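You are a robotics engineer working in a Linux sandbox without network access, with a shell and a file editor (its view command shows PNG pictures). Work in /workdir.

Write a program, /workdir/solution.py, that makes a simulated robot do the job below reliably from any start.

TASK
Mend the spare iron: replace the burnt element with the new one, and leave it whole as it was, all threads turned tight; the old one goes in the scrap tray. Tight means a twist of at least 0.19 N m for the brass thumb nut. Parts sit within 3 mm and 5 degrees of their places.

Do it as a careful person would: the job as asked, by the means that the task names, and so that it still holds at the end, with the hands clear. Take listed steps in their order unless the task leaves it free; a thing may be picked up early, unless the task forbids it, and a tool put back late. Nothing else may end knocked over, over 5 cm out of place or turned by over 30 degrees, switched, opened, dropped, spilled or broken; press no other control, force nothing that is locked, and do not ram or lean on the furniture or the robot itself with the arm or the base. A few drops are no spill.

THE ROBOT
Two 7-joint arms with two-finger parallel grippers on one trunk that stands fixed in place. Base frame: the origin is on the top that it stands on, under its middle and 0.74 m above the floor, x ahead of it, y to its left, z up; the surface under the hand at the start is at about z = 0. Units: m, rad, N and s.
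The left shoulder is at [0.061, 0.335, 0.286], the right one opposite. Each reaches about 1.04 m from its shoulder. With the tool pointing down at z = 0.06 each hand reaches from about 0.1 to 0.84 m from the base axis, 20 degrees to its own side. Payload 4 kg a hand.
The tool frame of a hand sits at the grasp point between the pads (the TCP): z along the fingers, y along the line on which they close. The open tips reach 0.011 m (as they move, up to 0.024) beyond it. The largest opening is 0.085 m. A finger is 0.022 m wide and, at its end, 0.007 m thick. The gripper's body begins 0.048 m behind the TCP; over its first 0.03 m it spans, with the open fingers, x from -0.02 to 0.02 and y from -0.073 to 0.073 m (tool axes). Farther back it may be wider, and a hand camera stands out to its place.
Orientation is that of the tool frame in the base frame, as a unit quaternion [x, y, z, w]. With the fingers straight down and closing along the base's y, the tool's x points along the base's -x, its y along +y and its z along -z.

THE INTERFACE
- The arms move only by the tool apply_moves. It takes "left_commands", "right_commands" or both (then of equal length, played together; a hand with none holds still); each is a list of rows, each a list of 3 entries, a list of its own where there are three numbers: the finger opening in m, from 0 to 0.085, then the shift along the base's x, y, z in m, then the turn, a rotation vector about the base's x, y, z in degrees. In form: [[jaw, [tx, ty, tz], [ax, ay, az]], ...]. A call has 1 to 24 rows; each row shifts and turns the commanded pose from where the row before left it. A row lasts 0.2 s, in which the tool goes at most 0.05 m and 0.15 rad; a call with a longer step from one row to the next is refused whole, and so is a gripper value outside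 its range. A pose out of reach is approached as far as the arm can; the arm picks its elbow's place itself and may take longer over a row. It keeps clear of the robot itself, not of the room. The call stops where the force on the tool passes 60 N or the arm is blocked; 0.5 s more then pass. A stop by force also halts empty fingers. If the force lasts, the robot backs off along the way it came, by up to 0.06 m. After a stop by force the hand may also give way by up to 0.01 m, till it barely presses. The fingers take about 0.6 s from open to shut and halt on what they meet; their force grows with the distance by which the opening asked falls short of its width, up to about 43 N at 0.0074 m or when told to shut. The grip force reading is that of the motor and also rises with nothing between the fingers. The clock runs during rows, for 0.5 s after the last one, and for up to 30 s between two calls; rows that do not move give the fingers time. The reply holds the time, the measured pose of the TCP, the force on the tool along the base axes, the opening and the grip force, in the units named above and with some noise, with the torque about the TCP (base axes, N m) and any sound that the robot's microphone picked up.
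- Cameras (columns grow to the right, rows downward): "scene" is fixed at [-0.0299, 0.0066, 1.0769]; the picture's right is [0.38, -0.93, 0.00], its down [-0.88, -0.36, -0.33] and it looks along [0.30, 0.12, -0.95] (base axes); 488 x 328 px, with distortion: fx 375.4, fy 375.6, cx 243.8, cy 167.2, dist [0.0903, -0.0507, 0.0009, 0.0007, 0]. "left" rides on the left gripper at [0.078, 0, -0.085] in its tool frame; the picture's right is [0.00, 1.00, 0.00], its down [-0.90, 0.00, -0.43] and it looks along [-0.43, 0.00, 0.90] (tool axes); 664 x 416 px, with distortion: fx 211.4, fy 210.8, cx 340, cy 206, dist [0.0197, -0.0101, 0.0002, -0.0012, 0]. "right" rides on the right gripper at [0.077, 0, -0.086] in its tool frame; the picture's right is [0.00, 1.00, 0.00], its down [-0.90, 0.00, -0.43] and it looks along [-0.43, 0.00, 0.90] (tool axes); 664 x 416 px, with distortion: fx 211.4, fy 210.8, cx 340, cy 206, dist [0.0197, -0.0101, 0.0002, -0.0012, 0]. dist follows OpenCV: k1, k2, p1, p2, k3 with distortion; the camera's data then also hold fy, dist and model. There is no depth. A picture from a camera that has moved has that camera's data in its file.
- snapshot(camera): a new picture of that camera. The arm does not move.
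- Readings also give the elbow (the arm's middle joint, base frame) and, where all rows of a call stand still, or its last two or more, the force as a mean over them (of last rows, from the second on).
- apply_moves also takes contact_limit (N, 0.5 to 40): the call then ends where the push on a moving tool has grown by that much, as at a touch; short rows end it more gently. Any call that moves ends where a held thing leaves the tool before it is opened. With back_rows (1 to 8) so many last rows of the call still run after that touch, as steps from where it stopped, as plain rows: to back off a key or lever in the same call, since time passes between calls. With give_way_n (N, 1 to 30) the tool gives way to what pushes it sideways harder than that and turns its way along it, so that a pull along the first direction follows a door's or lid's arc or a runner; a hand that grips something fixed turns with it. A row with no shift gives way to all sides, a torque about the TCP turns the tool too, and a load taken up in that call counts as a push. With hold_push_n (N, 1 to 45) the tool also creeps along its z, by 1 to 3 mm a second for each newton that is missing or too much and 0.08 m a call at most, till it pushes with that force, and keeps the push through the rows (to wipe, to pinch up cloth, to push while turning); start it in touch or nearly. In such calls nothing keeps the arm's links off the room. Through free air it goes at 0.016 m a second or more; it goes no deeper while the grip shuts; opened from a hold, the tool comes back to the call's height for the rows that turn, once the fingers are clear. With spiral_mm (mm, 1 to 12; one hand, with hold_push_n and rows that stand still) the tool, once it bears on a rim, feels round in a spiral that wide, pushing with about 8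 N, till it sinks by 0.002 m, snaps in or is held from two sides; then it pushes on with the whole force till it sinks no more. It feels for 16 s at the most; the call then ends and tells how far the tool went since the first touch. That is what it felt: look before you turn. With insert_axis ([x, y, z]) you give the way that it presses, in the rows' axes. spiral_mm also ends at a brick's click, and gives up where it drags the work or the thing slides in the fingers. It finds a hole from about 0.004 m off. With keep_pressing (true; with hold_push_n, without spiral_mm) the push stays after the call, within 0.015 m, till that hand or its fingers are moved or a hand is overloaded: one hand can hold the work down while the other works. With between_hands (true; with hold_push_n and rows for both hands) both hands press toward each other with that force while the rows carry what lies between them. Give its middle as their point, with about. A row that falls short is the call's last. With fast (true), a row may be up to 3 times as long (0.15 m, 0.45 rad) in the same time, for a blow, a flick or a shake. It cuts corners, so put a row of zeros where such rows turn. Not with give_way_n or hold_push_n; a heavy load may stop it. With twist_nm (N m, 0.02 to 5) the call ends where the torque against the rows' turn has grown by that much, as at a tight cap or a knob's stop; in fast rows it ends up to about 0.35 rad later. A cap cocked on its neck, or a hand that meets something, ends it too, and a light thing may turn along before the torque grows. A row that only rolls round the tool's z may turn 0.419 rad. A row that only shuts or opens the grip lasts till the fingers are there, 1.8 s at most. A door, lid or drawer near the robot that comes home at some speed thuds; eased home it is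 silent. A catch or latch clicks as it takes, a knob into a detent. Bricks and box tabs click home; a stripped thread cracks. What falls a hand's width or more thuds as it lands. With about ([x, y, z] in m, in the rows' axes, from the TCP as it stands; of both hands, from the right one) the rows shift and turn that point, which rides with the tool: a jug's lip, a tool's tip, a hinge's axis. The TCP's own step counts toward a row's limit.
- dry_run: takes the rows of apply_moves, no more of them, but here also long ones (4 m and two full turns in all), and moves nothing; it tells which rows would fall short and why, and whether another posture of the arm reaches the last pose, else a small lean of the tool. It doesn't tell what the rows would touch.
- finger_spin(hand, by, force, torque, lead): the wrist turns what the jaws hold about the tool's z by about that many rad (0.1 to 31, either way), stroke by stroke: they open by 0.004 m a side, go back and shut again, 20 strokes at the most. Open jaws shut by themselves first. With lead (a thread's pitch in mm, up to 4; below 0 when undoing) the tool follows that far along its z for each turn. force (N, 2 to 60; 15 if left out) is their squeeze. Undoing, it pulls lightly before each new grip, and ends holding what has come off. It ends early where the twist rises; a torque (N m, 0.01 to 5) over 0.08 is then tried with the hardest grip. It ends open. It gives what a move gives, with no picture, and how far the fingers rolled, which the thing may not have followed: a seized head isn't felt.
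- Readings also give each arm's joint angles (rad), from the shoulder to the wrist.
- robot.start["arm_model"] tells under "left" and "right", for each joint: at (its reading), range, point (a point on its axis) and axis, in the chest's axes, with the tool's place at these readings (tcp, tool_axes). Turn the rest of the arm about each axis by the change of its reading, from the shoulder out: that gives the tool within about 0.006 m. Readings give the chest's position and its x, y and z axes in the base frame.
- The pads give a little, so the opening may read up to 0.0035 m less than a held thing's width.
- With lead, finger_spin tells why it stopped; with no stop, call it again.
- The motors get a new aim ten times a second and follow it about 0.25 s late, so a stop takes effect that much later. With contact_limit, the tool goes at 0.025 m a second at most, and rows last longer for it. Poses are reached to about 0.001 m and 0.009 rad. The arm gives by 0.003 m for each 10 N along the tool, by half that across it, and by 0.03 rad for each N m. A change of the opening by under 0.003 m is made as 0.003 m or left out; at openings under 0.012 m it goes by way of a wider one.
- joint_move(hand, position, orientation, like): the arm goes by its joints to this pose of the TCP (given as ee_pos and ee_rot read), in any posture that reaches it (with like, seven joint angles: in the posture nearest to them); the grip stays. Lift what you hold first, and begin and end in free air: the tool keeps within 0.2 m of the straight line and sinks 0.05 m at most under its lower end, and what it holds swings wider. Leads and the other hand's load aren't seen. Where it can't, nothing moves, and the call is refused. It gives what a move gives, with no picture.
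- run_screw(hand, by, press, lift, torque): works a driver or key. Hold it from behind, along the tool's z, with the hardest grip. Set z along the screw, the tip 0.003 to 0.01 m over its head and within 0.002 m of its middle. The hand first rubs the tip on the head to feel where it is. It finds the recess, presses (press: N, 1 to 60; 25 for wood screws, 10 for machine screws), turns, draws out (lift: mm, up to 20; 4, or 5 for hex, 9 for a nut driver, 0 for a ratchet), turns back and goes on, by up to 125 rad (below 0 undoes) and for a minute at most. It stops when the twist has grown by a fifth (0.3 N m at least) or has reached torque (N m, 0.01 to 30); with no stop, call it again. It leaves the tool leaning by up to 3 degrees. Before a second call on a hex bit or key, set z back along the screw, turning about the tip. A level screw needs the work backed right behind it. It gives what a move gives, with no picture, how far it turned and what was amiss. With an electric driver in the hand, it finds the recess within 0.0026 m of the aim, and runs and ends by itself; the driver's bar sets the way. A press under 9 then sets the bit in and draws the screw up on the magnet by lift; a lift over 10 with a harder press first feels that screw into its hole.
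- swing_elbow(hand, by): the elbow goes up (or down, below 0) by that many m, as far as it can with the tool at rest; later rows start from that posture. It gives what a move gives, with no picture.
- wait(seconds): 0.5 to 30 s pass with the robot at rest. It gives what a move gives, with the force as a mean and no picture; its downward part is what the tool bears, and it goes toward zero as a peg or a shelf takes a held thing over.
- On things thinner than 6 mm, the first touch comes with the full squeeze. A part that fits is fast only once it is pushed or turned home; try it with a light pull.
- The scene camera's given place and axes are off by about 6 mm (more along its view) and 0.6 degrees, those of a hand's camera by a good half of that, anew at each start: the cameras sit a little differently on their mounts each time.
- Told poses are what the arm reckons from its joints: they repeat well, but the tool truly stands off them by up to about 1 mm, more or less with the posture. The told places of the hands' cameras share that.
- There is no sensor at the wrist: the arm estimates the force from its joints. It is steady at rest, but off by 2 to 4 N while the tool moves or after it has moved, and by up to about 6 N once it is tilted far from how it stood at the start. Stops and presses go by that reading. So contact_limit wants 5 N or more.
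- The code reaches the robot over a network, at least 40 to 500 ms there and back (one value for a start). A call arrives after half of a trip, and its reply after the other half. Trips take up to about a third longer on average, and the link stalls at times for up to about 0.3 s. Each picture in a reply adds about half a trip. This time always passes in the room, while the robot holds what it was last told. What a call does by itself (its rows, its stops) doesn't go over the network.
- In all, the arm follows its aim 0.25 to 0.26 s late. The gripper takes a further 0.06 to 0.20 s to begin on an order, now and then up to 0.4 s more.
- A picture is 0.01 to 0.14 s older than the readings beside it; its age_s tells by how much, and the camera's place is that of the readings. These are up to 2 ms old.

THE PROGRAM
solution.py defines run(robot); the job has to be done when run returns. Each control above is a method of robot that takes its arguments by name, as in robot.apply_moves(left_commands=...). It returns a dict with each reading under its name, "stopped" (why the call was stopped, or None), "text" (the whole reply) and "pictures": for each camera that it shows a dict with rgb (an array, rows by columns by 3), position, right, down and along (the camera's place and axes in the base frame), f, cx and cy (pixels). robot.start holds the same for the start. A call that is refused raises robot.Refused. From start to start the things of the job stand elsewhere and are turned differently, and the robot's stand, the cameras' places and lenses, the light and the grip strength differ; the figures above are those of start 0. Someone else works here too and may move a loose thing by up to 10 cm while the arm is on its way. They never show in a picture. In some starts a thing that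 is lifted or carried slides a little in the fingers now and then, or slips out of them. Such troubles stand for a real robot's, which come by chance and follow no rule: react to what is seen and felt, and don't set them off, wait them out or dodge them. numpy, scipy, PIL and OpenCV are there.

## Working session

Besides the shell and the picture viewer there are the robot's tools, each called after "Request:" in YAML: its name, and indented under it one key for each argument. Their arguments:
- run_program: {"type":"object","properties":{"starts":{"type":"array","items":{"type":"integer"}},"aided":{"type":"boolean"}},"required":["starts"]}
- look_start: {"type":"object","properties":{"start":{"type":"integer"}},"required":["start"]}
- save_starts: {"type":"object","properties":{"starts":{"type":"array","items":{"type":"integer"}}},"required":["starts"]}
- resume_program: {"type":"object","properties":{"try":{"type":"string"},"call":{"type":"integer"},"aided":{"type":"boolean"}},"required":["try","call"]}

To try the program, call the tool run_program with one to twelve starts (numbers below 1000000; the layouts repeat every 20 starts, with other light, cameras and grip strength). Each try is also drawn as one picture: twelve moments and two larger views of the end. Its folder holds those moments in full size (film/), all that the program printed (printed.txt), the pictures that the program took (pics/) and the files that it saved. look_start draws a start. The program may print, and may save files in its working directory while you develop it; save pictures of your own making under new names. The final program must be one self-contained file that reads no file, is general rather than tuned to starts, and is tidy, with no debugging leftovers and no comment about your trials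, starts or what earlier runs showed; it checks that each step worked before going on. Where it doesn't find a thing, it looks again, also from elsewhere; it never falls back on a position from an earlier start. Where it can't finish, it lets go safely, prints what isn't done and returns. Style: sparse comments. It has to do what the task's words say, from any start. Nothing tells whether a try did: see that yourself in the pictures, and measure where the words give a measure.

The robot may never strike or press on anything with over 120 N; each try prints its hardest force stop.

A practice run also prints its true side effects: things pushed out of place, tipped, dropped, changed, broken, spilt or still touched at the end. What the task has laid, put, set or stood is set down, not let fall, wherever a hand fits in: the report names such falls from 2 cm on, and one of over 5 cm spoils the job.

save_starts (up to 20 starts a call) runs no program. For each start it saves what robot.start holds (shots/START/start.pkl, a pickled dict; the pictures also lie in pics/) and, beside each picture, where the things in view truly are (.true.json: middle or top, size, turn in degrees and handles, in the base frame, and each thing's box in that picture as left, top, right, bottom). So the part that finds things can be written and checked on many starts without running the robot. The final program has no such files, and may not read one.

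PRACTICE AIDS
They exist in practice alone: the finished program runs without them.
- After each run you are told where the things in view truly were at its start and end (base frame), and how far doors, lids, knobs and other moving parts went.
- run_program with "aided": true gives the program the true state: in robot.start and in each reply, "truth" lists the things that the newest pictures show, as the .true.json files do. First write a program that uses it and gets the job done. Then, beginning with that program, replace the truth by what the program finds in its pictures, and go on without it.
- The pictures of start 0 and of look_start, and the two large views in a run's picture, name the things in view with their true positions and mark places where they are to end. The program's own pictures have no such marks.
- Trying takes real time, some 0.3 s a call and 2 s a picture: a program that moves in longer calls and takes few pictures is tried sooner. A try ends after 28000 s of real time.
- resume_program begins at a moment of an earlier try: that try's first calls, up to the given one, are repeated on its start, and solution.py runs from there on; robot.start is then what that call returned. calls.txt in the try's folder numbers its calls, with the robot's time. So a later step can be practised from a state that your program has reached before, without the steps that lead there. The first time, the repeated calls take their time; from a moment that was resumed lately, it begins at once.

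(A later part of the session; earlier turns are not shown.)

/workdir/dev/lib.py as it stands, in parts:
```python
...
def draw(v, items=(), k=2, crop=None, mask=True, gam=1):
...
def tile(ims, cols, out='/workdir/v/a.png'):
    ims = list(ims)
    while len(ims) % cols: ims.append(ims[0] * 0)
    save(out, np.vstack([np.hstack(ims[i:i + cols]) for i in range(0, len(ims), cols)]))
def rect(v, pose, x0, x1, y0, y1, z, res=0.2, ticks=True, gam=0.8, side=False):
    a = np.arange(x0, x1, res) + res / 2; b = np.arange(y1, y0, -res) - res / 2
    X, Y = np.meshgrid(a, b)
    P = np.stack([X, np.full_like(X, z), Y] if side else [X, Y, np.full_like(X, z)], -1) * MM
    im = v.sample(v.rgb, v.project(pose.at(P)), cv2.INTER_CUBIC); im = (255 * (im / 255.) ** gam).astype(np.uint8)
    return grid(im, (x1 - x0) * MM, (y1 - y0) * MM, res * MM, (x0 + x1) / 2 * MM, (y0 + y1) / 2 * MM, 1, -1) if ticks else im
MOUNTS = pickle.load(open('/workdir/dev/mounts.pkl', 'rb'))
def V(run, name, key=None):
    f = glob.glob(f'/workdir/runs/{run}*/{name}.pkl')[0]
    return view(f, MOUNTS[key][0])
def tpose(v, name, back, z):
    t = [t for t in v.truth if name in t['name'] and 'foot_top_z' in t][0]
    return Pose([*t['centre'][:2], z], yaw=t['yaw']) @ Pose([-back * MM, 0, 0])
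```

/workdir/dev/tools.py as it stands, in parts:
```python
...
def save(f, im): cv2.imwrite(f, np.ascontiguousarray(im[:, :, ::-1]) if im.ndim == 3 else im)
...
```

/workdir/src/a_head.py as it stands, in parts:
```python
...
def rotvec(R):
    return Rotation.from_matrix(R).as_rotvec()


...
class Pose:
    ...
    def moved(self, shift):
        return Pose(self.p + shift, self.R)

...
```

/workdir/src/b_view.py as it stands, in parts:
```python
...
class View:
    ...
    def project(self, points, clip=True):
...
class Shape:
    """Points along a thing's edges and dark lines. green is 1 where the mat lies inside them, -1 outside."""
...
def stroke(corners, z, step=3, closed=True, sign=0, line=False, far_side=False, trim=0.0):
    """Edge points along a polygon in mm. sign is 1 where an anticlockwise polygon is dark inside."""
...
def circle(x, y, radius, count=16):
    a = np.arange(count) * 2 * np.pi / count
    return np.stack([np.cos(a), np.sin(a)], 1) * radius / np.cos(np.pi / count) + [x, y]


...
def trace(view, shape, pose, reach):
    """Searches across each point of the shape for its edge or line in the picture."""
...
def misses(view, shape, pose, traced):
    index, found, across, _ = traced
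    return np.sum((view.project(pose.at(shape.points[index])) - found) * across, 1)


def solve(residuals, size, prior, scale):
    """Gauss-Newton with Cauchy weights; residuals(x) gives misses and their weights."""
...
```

View /workdir/v/a.png

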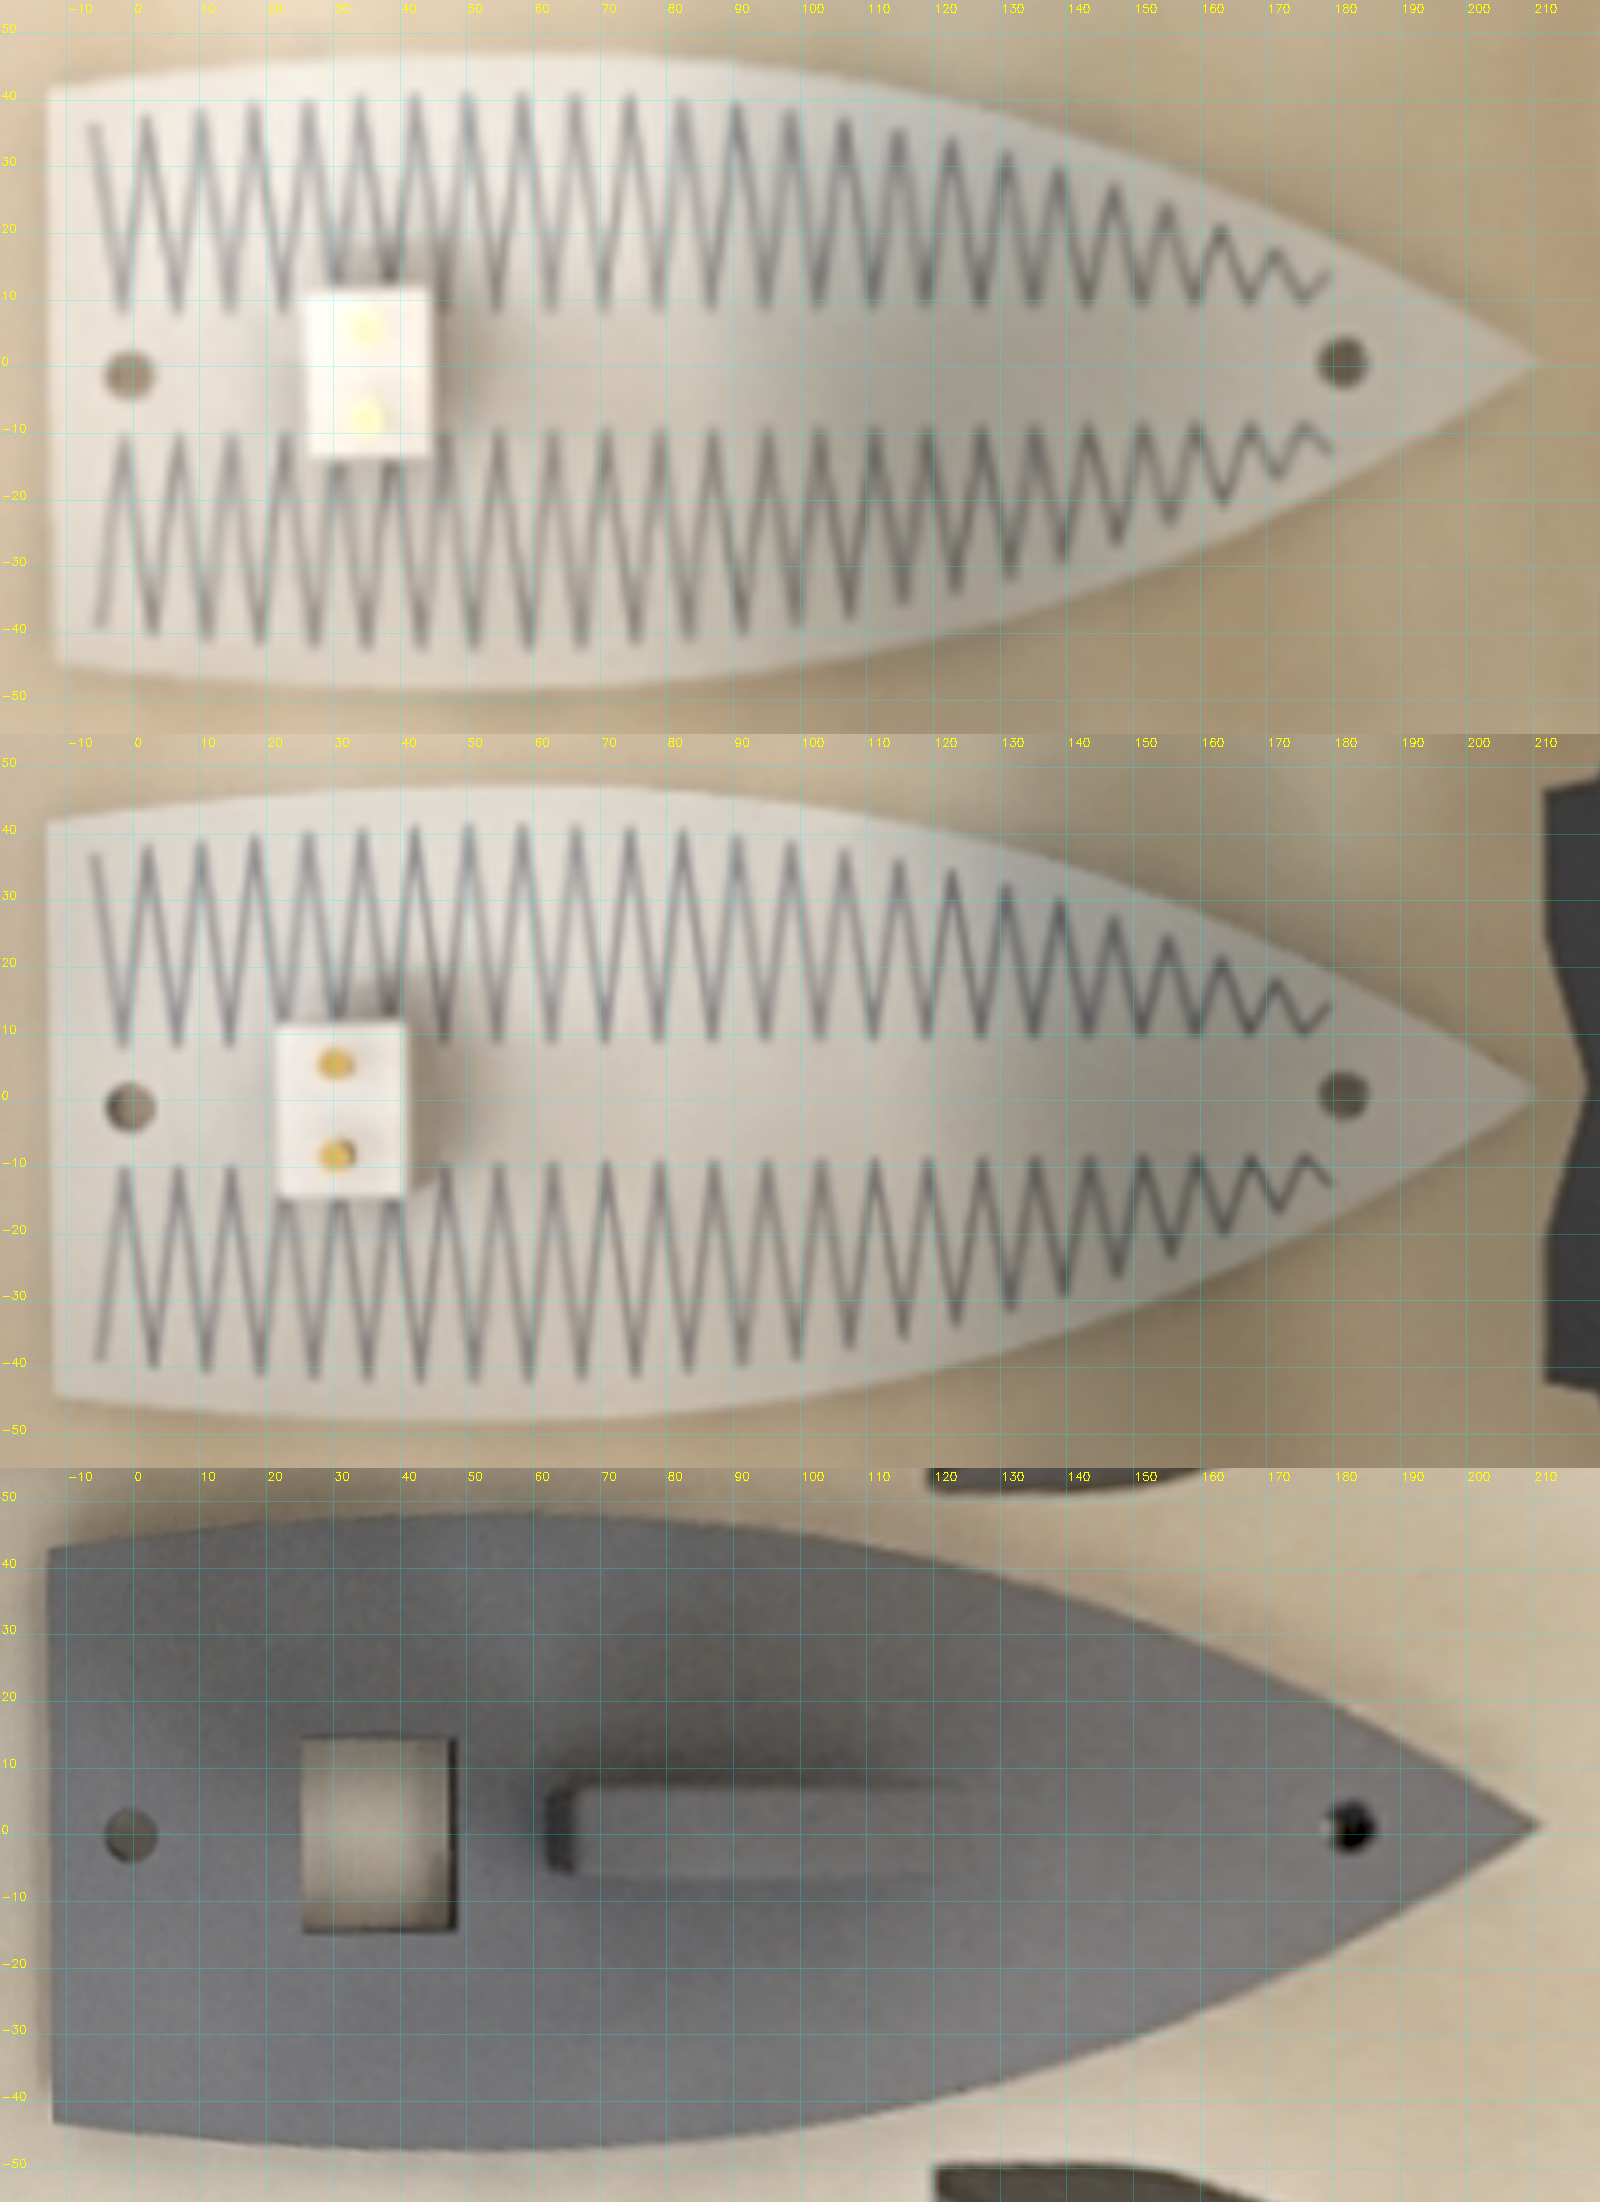

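```bash
cd /workdir; cat > dev/bundle.py <<'E'
exec(open('/workdir/dev/lib.py').read())
def half_width(x, heel, widest, tip, half, taper, power):
    x = np.asarray(x, float)
    back = taper * (np.clip(widest - x, 0, None) / (widest - heel)) ** 2
    return half * (1 - back - (np.clip(x - widest, 0, None) / (tip - widest)) ** power)
def outline(*form, cut=0):
    x = np.linspace(form[0], form[2] - cut, 41); w = half_width(x, *form)
    return list(zip(x, -w))[:-1] + list(zip(x, w))[::-1]
def bundle(build, par, free, groups, reaches=(4, 3, 2, 2), plot=None):
    """groups: (views, pose, spread)"""
    par = dict(par); names = [n for n in par if n in free] if free else list(par)
    groups = [(vs, fit(vs, build(par), p, sp)[0], np.array(sp) * ([MM] * 3 + [np.pi / 180] * 3), p) for vs, p, sp in groups]
    n = len(names); x = np.zeros(n + 6 * len(groups))
    spread = np.concatenate([np.full(n, 3.0)] + [g[2] for g in groups])
    base = np.concatenate([np.zeros(n)] + [np.r_[(g[3].inv() @ g[1]).p, rotvec((g[3].inv() @ g[1]).R)] for g in groups])
    def model(x):
        q = dict(par)
        for i, k in enumerate(names): q[k] = par[k] + x[i]
        return q, build(q), [g[1] @ Pose(x[n + 6 * i:n + 6 * i + 3], rot(x[n + 6 * i + 3:n + 6 * i + 6])) for i, g in enumerate(groups)]
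    for reach in reaches:
        q, sh, poses = model(x)
        tr = [[trace(v, sh, p, reach) for v in g[0]] for g, p in zip(groups, poses)]
        w = np.concatenate([t[3] for ts in tr for t in ts])
        def res(d):
            q, sh, poses = model(x + d)
            return np.concatenate([misses(v, sh, p, t) for g, p, ts in zip(groups, poses, tr) for v, t in zip(g[0], ts)]), w
        x = x + solve(res, len(x), (x + base, spread), reach / 5)
    q, sh, poses = model(x)
    print({k: round(float(q[k]), 2) for k in q})
    for g, p in zip(groups, poses):
        d = g[3].inv() @ p; s = ''
        for v in g[0]:
            t = trace(v, sh, p, 2); m = misses(v, sh, p, t); s += ' %s %d %.2f|' % (os.path.basename(v.name)[:-4], len(m), np.median(abs(m)) if len(m) else 0)
        print('  d', (d.p * 1e3).round(2), np.degrees(rotvec(d.R)).round(2), s)
    return q, sh, poses
def resid_mm(groups, sh, poses, idx, bins):
    out = [[] for _ in bins[1:]]
    for g, p in zip(groups, poses):
        for v in g[0]:
            t = trace(v, sh, p, 2); m = misses(v, sh, p, t)
            P = sh.points[t[0]]; N = np.cross(sh.tangents[t[0]], UP)
            k = np.sum((v.project(p.at(P + N * 1e-4)) - v.project(p.at(P))) * t[2], 1) / 0.1
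            for i, mm, kk, w, pp in zip(t[0], m, k, t[3], P):
                b = np.searchsorted(bins, pp[0] * 1e3) - 1
                if i in idx and w > .5 and 0 <= b < len(out): out[b].append(-mm / kk)
    print('   outward', [round(float(np.median(o)), 2) if o else None for o in out])
E
cat > /tmp/c.py <<'E'
exec(open('dev/bundle.py').read())
def el(p):
    form=(p['heel'],p['widest'],p['tip'],p['half'],p['taper']/100,p['power'])
    x=p['z0']+p['pitch']/2*np.arange(47); y=np.where(np.arange(47)%2, p['inner'], half_width(x,*form)-p['margin'])
    return Shape(stroke(outline(*form),p['z'],step=5.01), stroke(circle(0,0,p['r'],12),p['z']), stroke(circle(p['span'],0,p['r'],12),p['z']),
        *[stroke(list(zip(x,s*y))[a:b],p['z'],step=6.03,closed=False,line=True,trim=.25) for s in (1,-1) for a,b in ((0,7),(14,47))])
par=dict(heel=-12,widest=55,tip=210,half=47.5,taper=9,power=2.2,r=3.7,span=181.5,z0=-5.2,pitch=8.03,inner=9,margin=5.5,z=3)
G=[]
vs=[V('010',n,'0R') for n in ('ne0','ne1','ne2','ne3')]; G.append((vs,tpose(vs[0],'new el',99,-0.0006),[3,3,.3,.1,.1,2]))
vs=[V('002',n,'0R') for n in ('el0','el1')]; G.append((vs,G[0][1],[3,3,.3,.1,.1,2]))
for st in (3,4,5,6,7,8):
    vs=[V(f'011_start{st}',n,f'{st}R') for n in ('e_pre0',)]; G.append((vs,tpose(vs[0],'new el',99,MOUNTS[f'{st}R'][1][2]),[3,3,.3,.1,.1,2]))
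q,sh,poses=bundle(el,par,[k for k in par if k!='z'],G)
resid_mm(G,sh,poses,range(80),np.arange(-10,220,15))
def pl(p):
    form=(p['heel'],p['widest'],p['tip'],p['half'],p['taper']/100,p['power'])
    return Shape(stroke(outline(*form),p['z'],step=5.01,far_side=True), stroke(circle(0,0,p['r'],12),p['z']), stroke(circle(p['span'],0,p['r'],12),p['z']),
       stroke(box(p['w0'],p['w1'],-p['wy'],p['wy'])[::-1],p['z'],step=4.1,far_side=True,trim=.1), stroke(box(p['r0'],p['r1'],-p['ry'],p['ry']),p['rz'],step=4.1,trim=.1))
par2=dict({k:q[k] for k in ('heel','widest','tip','half','taper','power','span')},r=4,z=7,w0=25.3,w1=47.5,wy=14.5,r0=61.5,r1=113,ry=6,rz=25)
off=[0.0017,-0.0005,-0.0008]
G=[]
vs=[V('010',n,'0L') for n in ('pl_table','pl_table2','s3')]; G.append((vs,tpose(vs[0],'pressure',99,0).moved(off),[3,3,.3,.1,.1,2]))
vs=[V('009',n,'0L') for n in ('p0','p1','p2','p3')]+[V('010','pl_pre','0L')]; G.append((vs,tpose(vs[0],'pressure',99,0.024).moved(off),[3,3,.3,.1,.1,2]))
q,sh,poses=bundle(pl,par2,None,G)
resid_mm(G,sh,poses,range(80),np.arange(-10,220,15))
tile([draw(v,[(sh,p)],k=2,crop=(170,0,510,380),mask=False,gam=.7) for g,p in zip(G,poses) for v in g[0]][:6],3)
E
python3 /tmp/c.py
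```

```text
{'heel': -11.96, 'widest': 53.34, 'tip': 210.78, 'half': 47.53, 'taper': 9.6, 'power': 2.21, 'r': 3.8, 'span': 181.39, 'z0': -5.07, 'pitch': 8.02, 'inner': 7.68, 'margin': 4.28, 'z': 3.0}
  d [-0.29 -1.09  0.49] [ 0.03 -0.07  0.59]  ne0 301 0.11| ne1 297 0.08| ne2 258 0.26| ne3 213 0.17|
  d [-0.17 -0.9   0.39] [-0.01 -0.06  0.54]  el0 301 0.14| el1 301 0.08|
  d [ 0.07 -0.07  0.47] [-0.01 -0.12  0.34]  e_pre0 262 0.11|
  d [ 0.03 -0.68 -0.18] [-0.01  0.09  0.32]  e_pre0 263 0.07|
  d [-0.1  -0.19  0.31] [-0.01 -0.09  0.12]  e_pre0 246 0.09|
  d [ 0.17 -0.33 -0.08] [-0.    0.02  0.39]  e_pre0 256 0.08|
  d [1.3  0.02 0.43] [-0.01 -0.09  0.28]  e_pre0 208 0.08|
  d [ 0.97 -0.2   0.16] [-0.01 -0.04  0.44]  e_pre0 212 0.08|
   outward [-0.01, 0.02, 0.01, -0.01, 0.0, -0.0, -0.04, -0.05, -0.02, 0.06, 0.03, 0.01, -0.0, -0.02, 0.01]
{'heel': -12.1, 'widest': 53.95, 'tip': 210.23, 'half': 47.45, 'taper': 9.94, 'power': 2.19, 'span': 180.99, 'r': 4.1, 'z': 8.88, 'w0': 25.28, 'w1': 48.62, 'wy': 14.61, 'r0': 61.57, 'r1': 114.12, 'ry': 5.73, 'rz': 25.64}
  d [-0.2  -0.22  0.03] [ 0.05 -0.    0.36]  pl_table 151 0.17| pl_table2 150 0.12| s3 86 0.16|
  d [-0.38 -0.85 -0.01] [0.04 0.03 0.5 ]  p0 151 0.14| p1 151 0.14| p2 109 0.32| p3 94 0.20| pl_pre 134 0.24|
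   outward [0.05, 0.02, -0.03, -0.05, 0.03, -0.01, 0.04, -0.03, 0.04, 0.03, -0.0, 0.0, 0.01, -0.04, 0.04]
```

View /workdir/v/a.png

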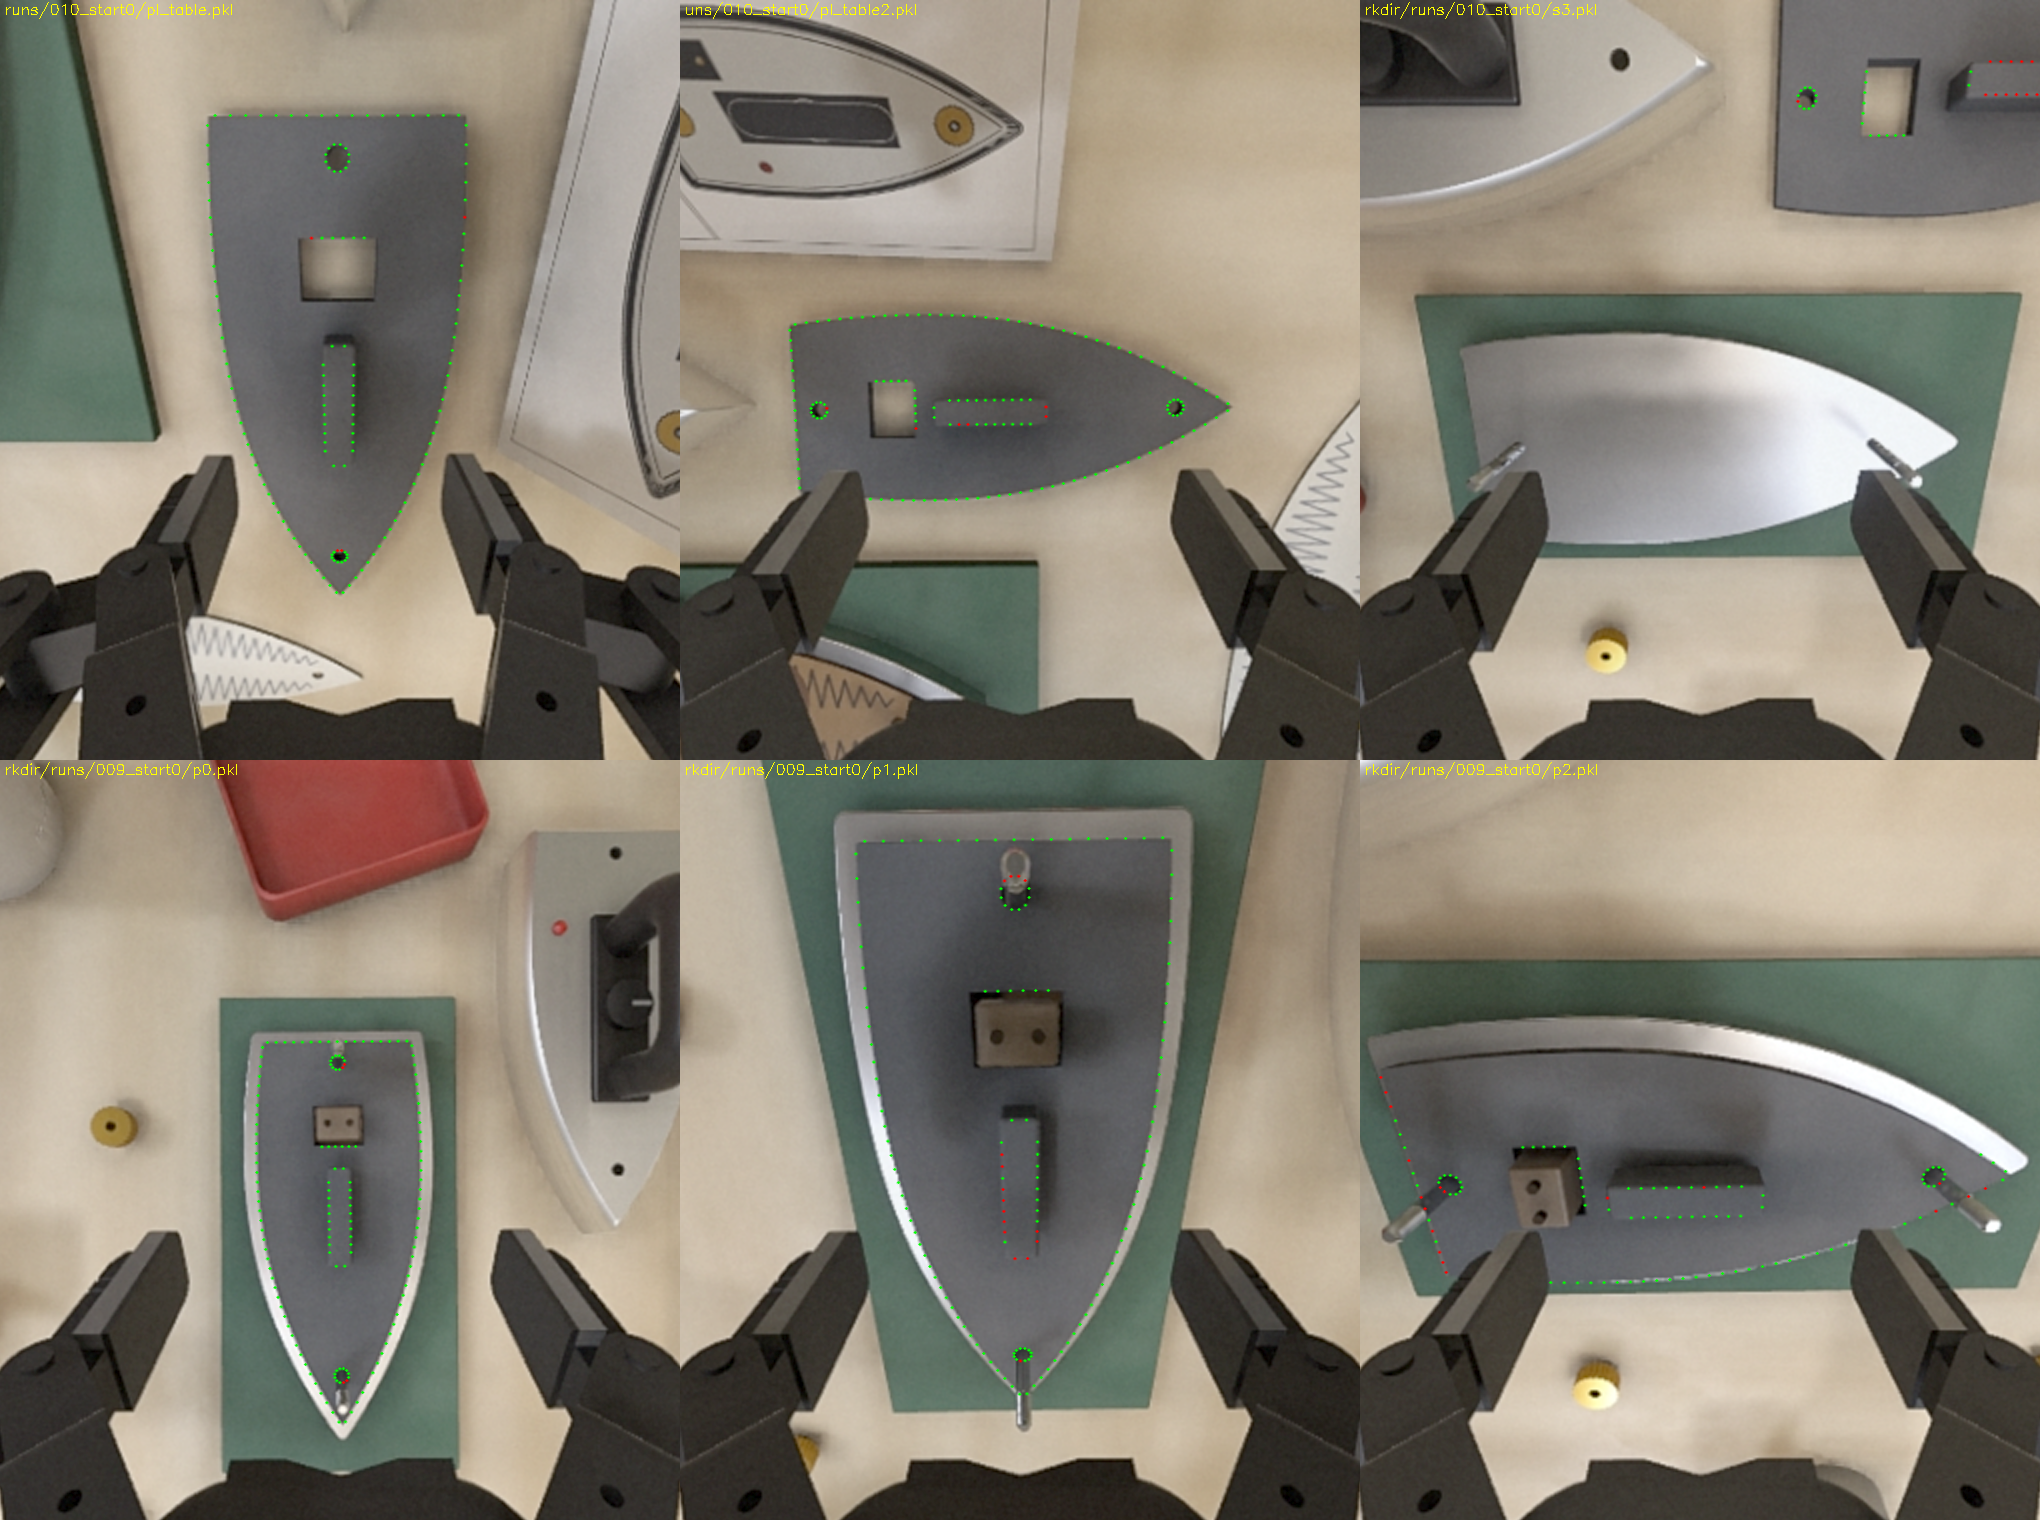

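```bash
cd /workdir; cat > /tmp/c.py <<'E'
exec(open('dev/lib.py').read())
off=[0.0017,-0.0005,-0.0003]
ims=[]
v=V('010','s0','0L'); p=tpose(v,'sole',101,0.009).moved(off); ims.append(rect(v,p,-30,230,-62,62,12,res=0.2))
v=V('010','cv0','0L'); p=tpose(v,'cover',101,0).moved(off); print(p.p,p.yaw); ims.append(rect(v,p,-30,230,-62,62,35,res=0.2,gam=.6))
v=V('010','cv2','0L'); ims.append(rect(v,p,-30,230,-62,62,35,res=0.2,gam=.6))
a=np.vstack(ims)
v=V('009','p4','0L'); p=tpose(v,'sole',101,0.0).moved(off)
b=[rect(v,p,-20,20,20,75,0,res=0.08,side=True),rect(v,p,161,201,20,75,0,res=0.08,side=True)]
v=V('007','cover0','0L'); b.append(rect(v,p,-15,25,-20,20,67,res=0.08))
b=np.vstack(b); b=np.vstack([b,np.zeros((max(0,len(a)-len(b)),500,3),np.uint8)])[:len(a)]
save('v/a.png',np.hstack([a,b]))
E
python3 /tmp/c.py
```

```text
[ 0.442  0.29  -0.   ] -90.0
```

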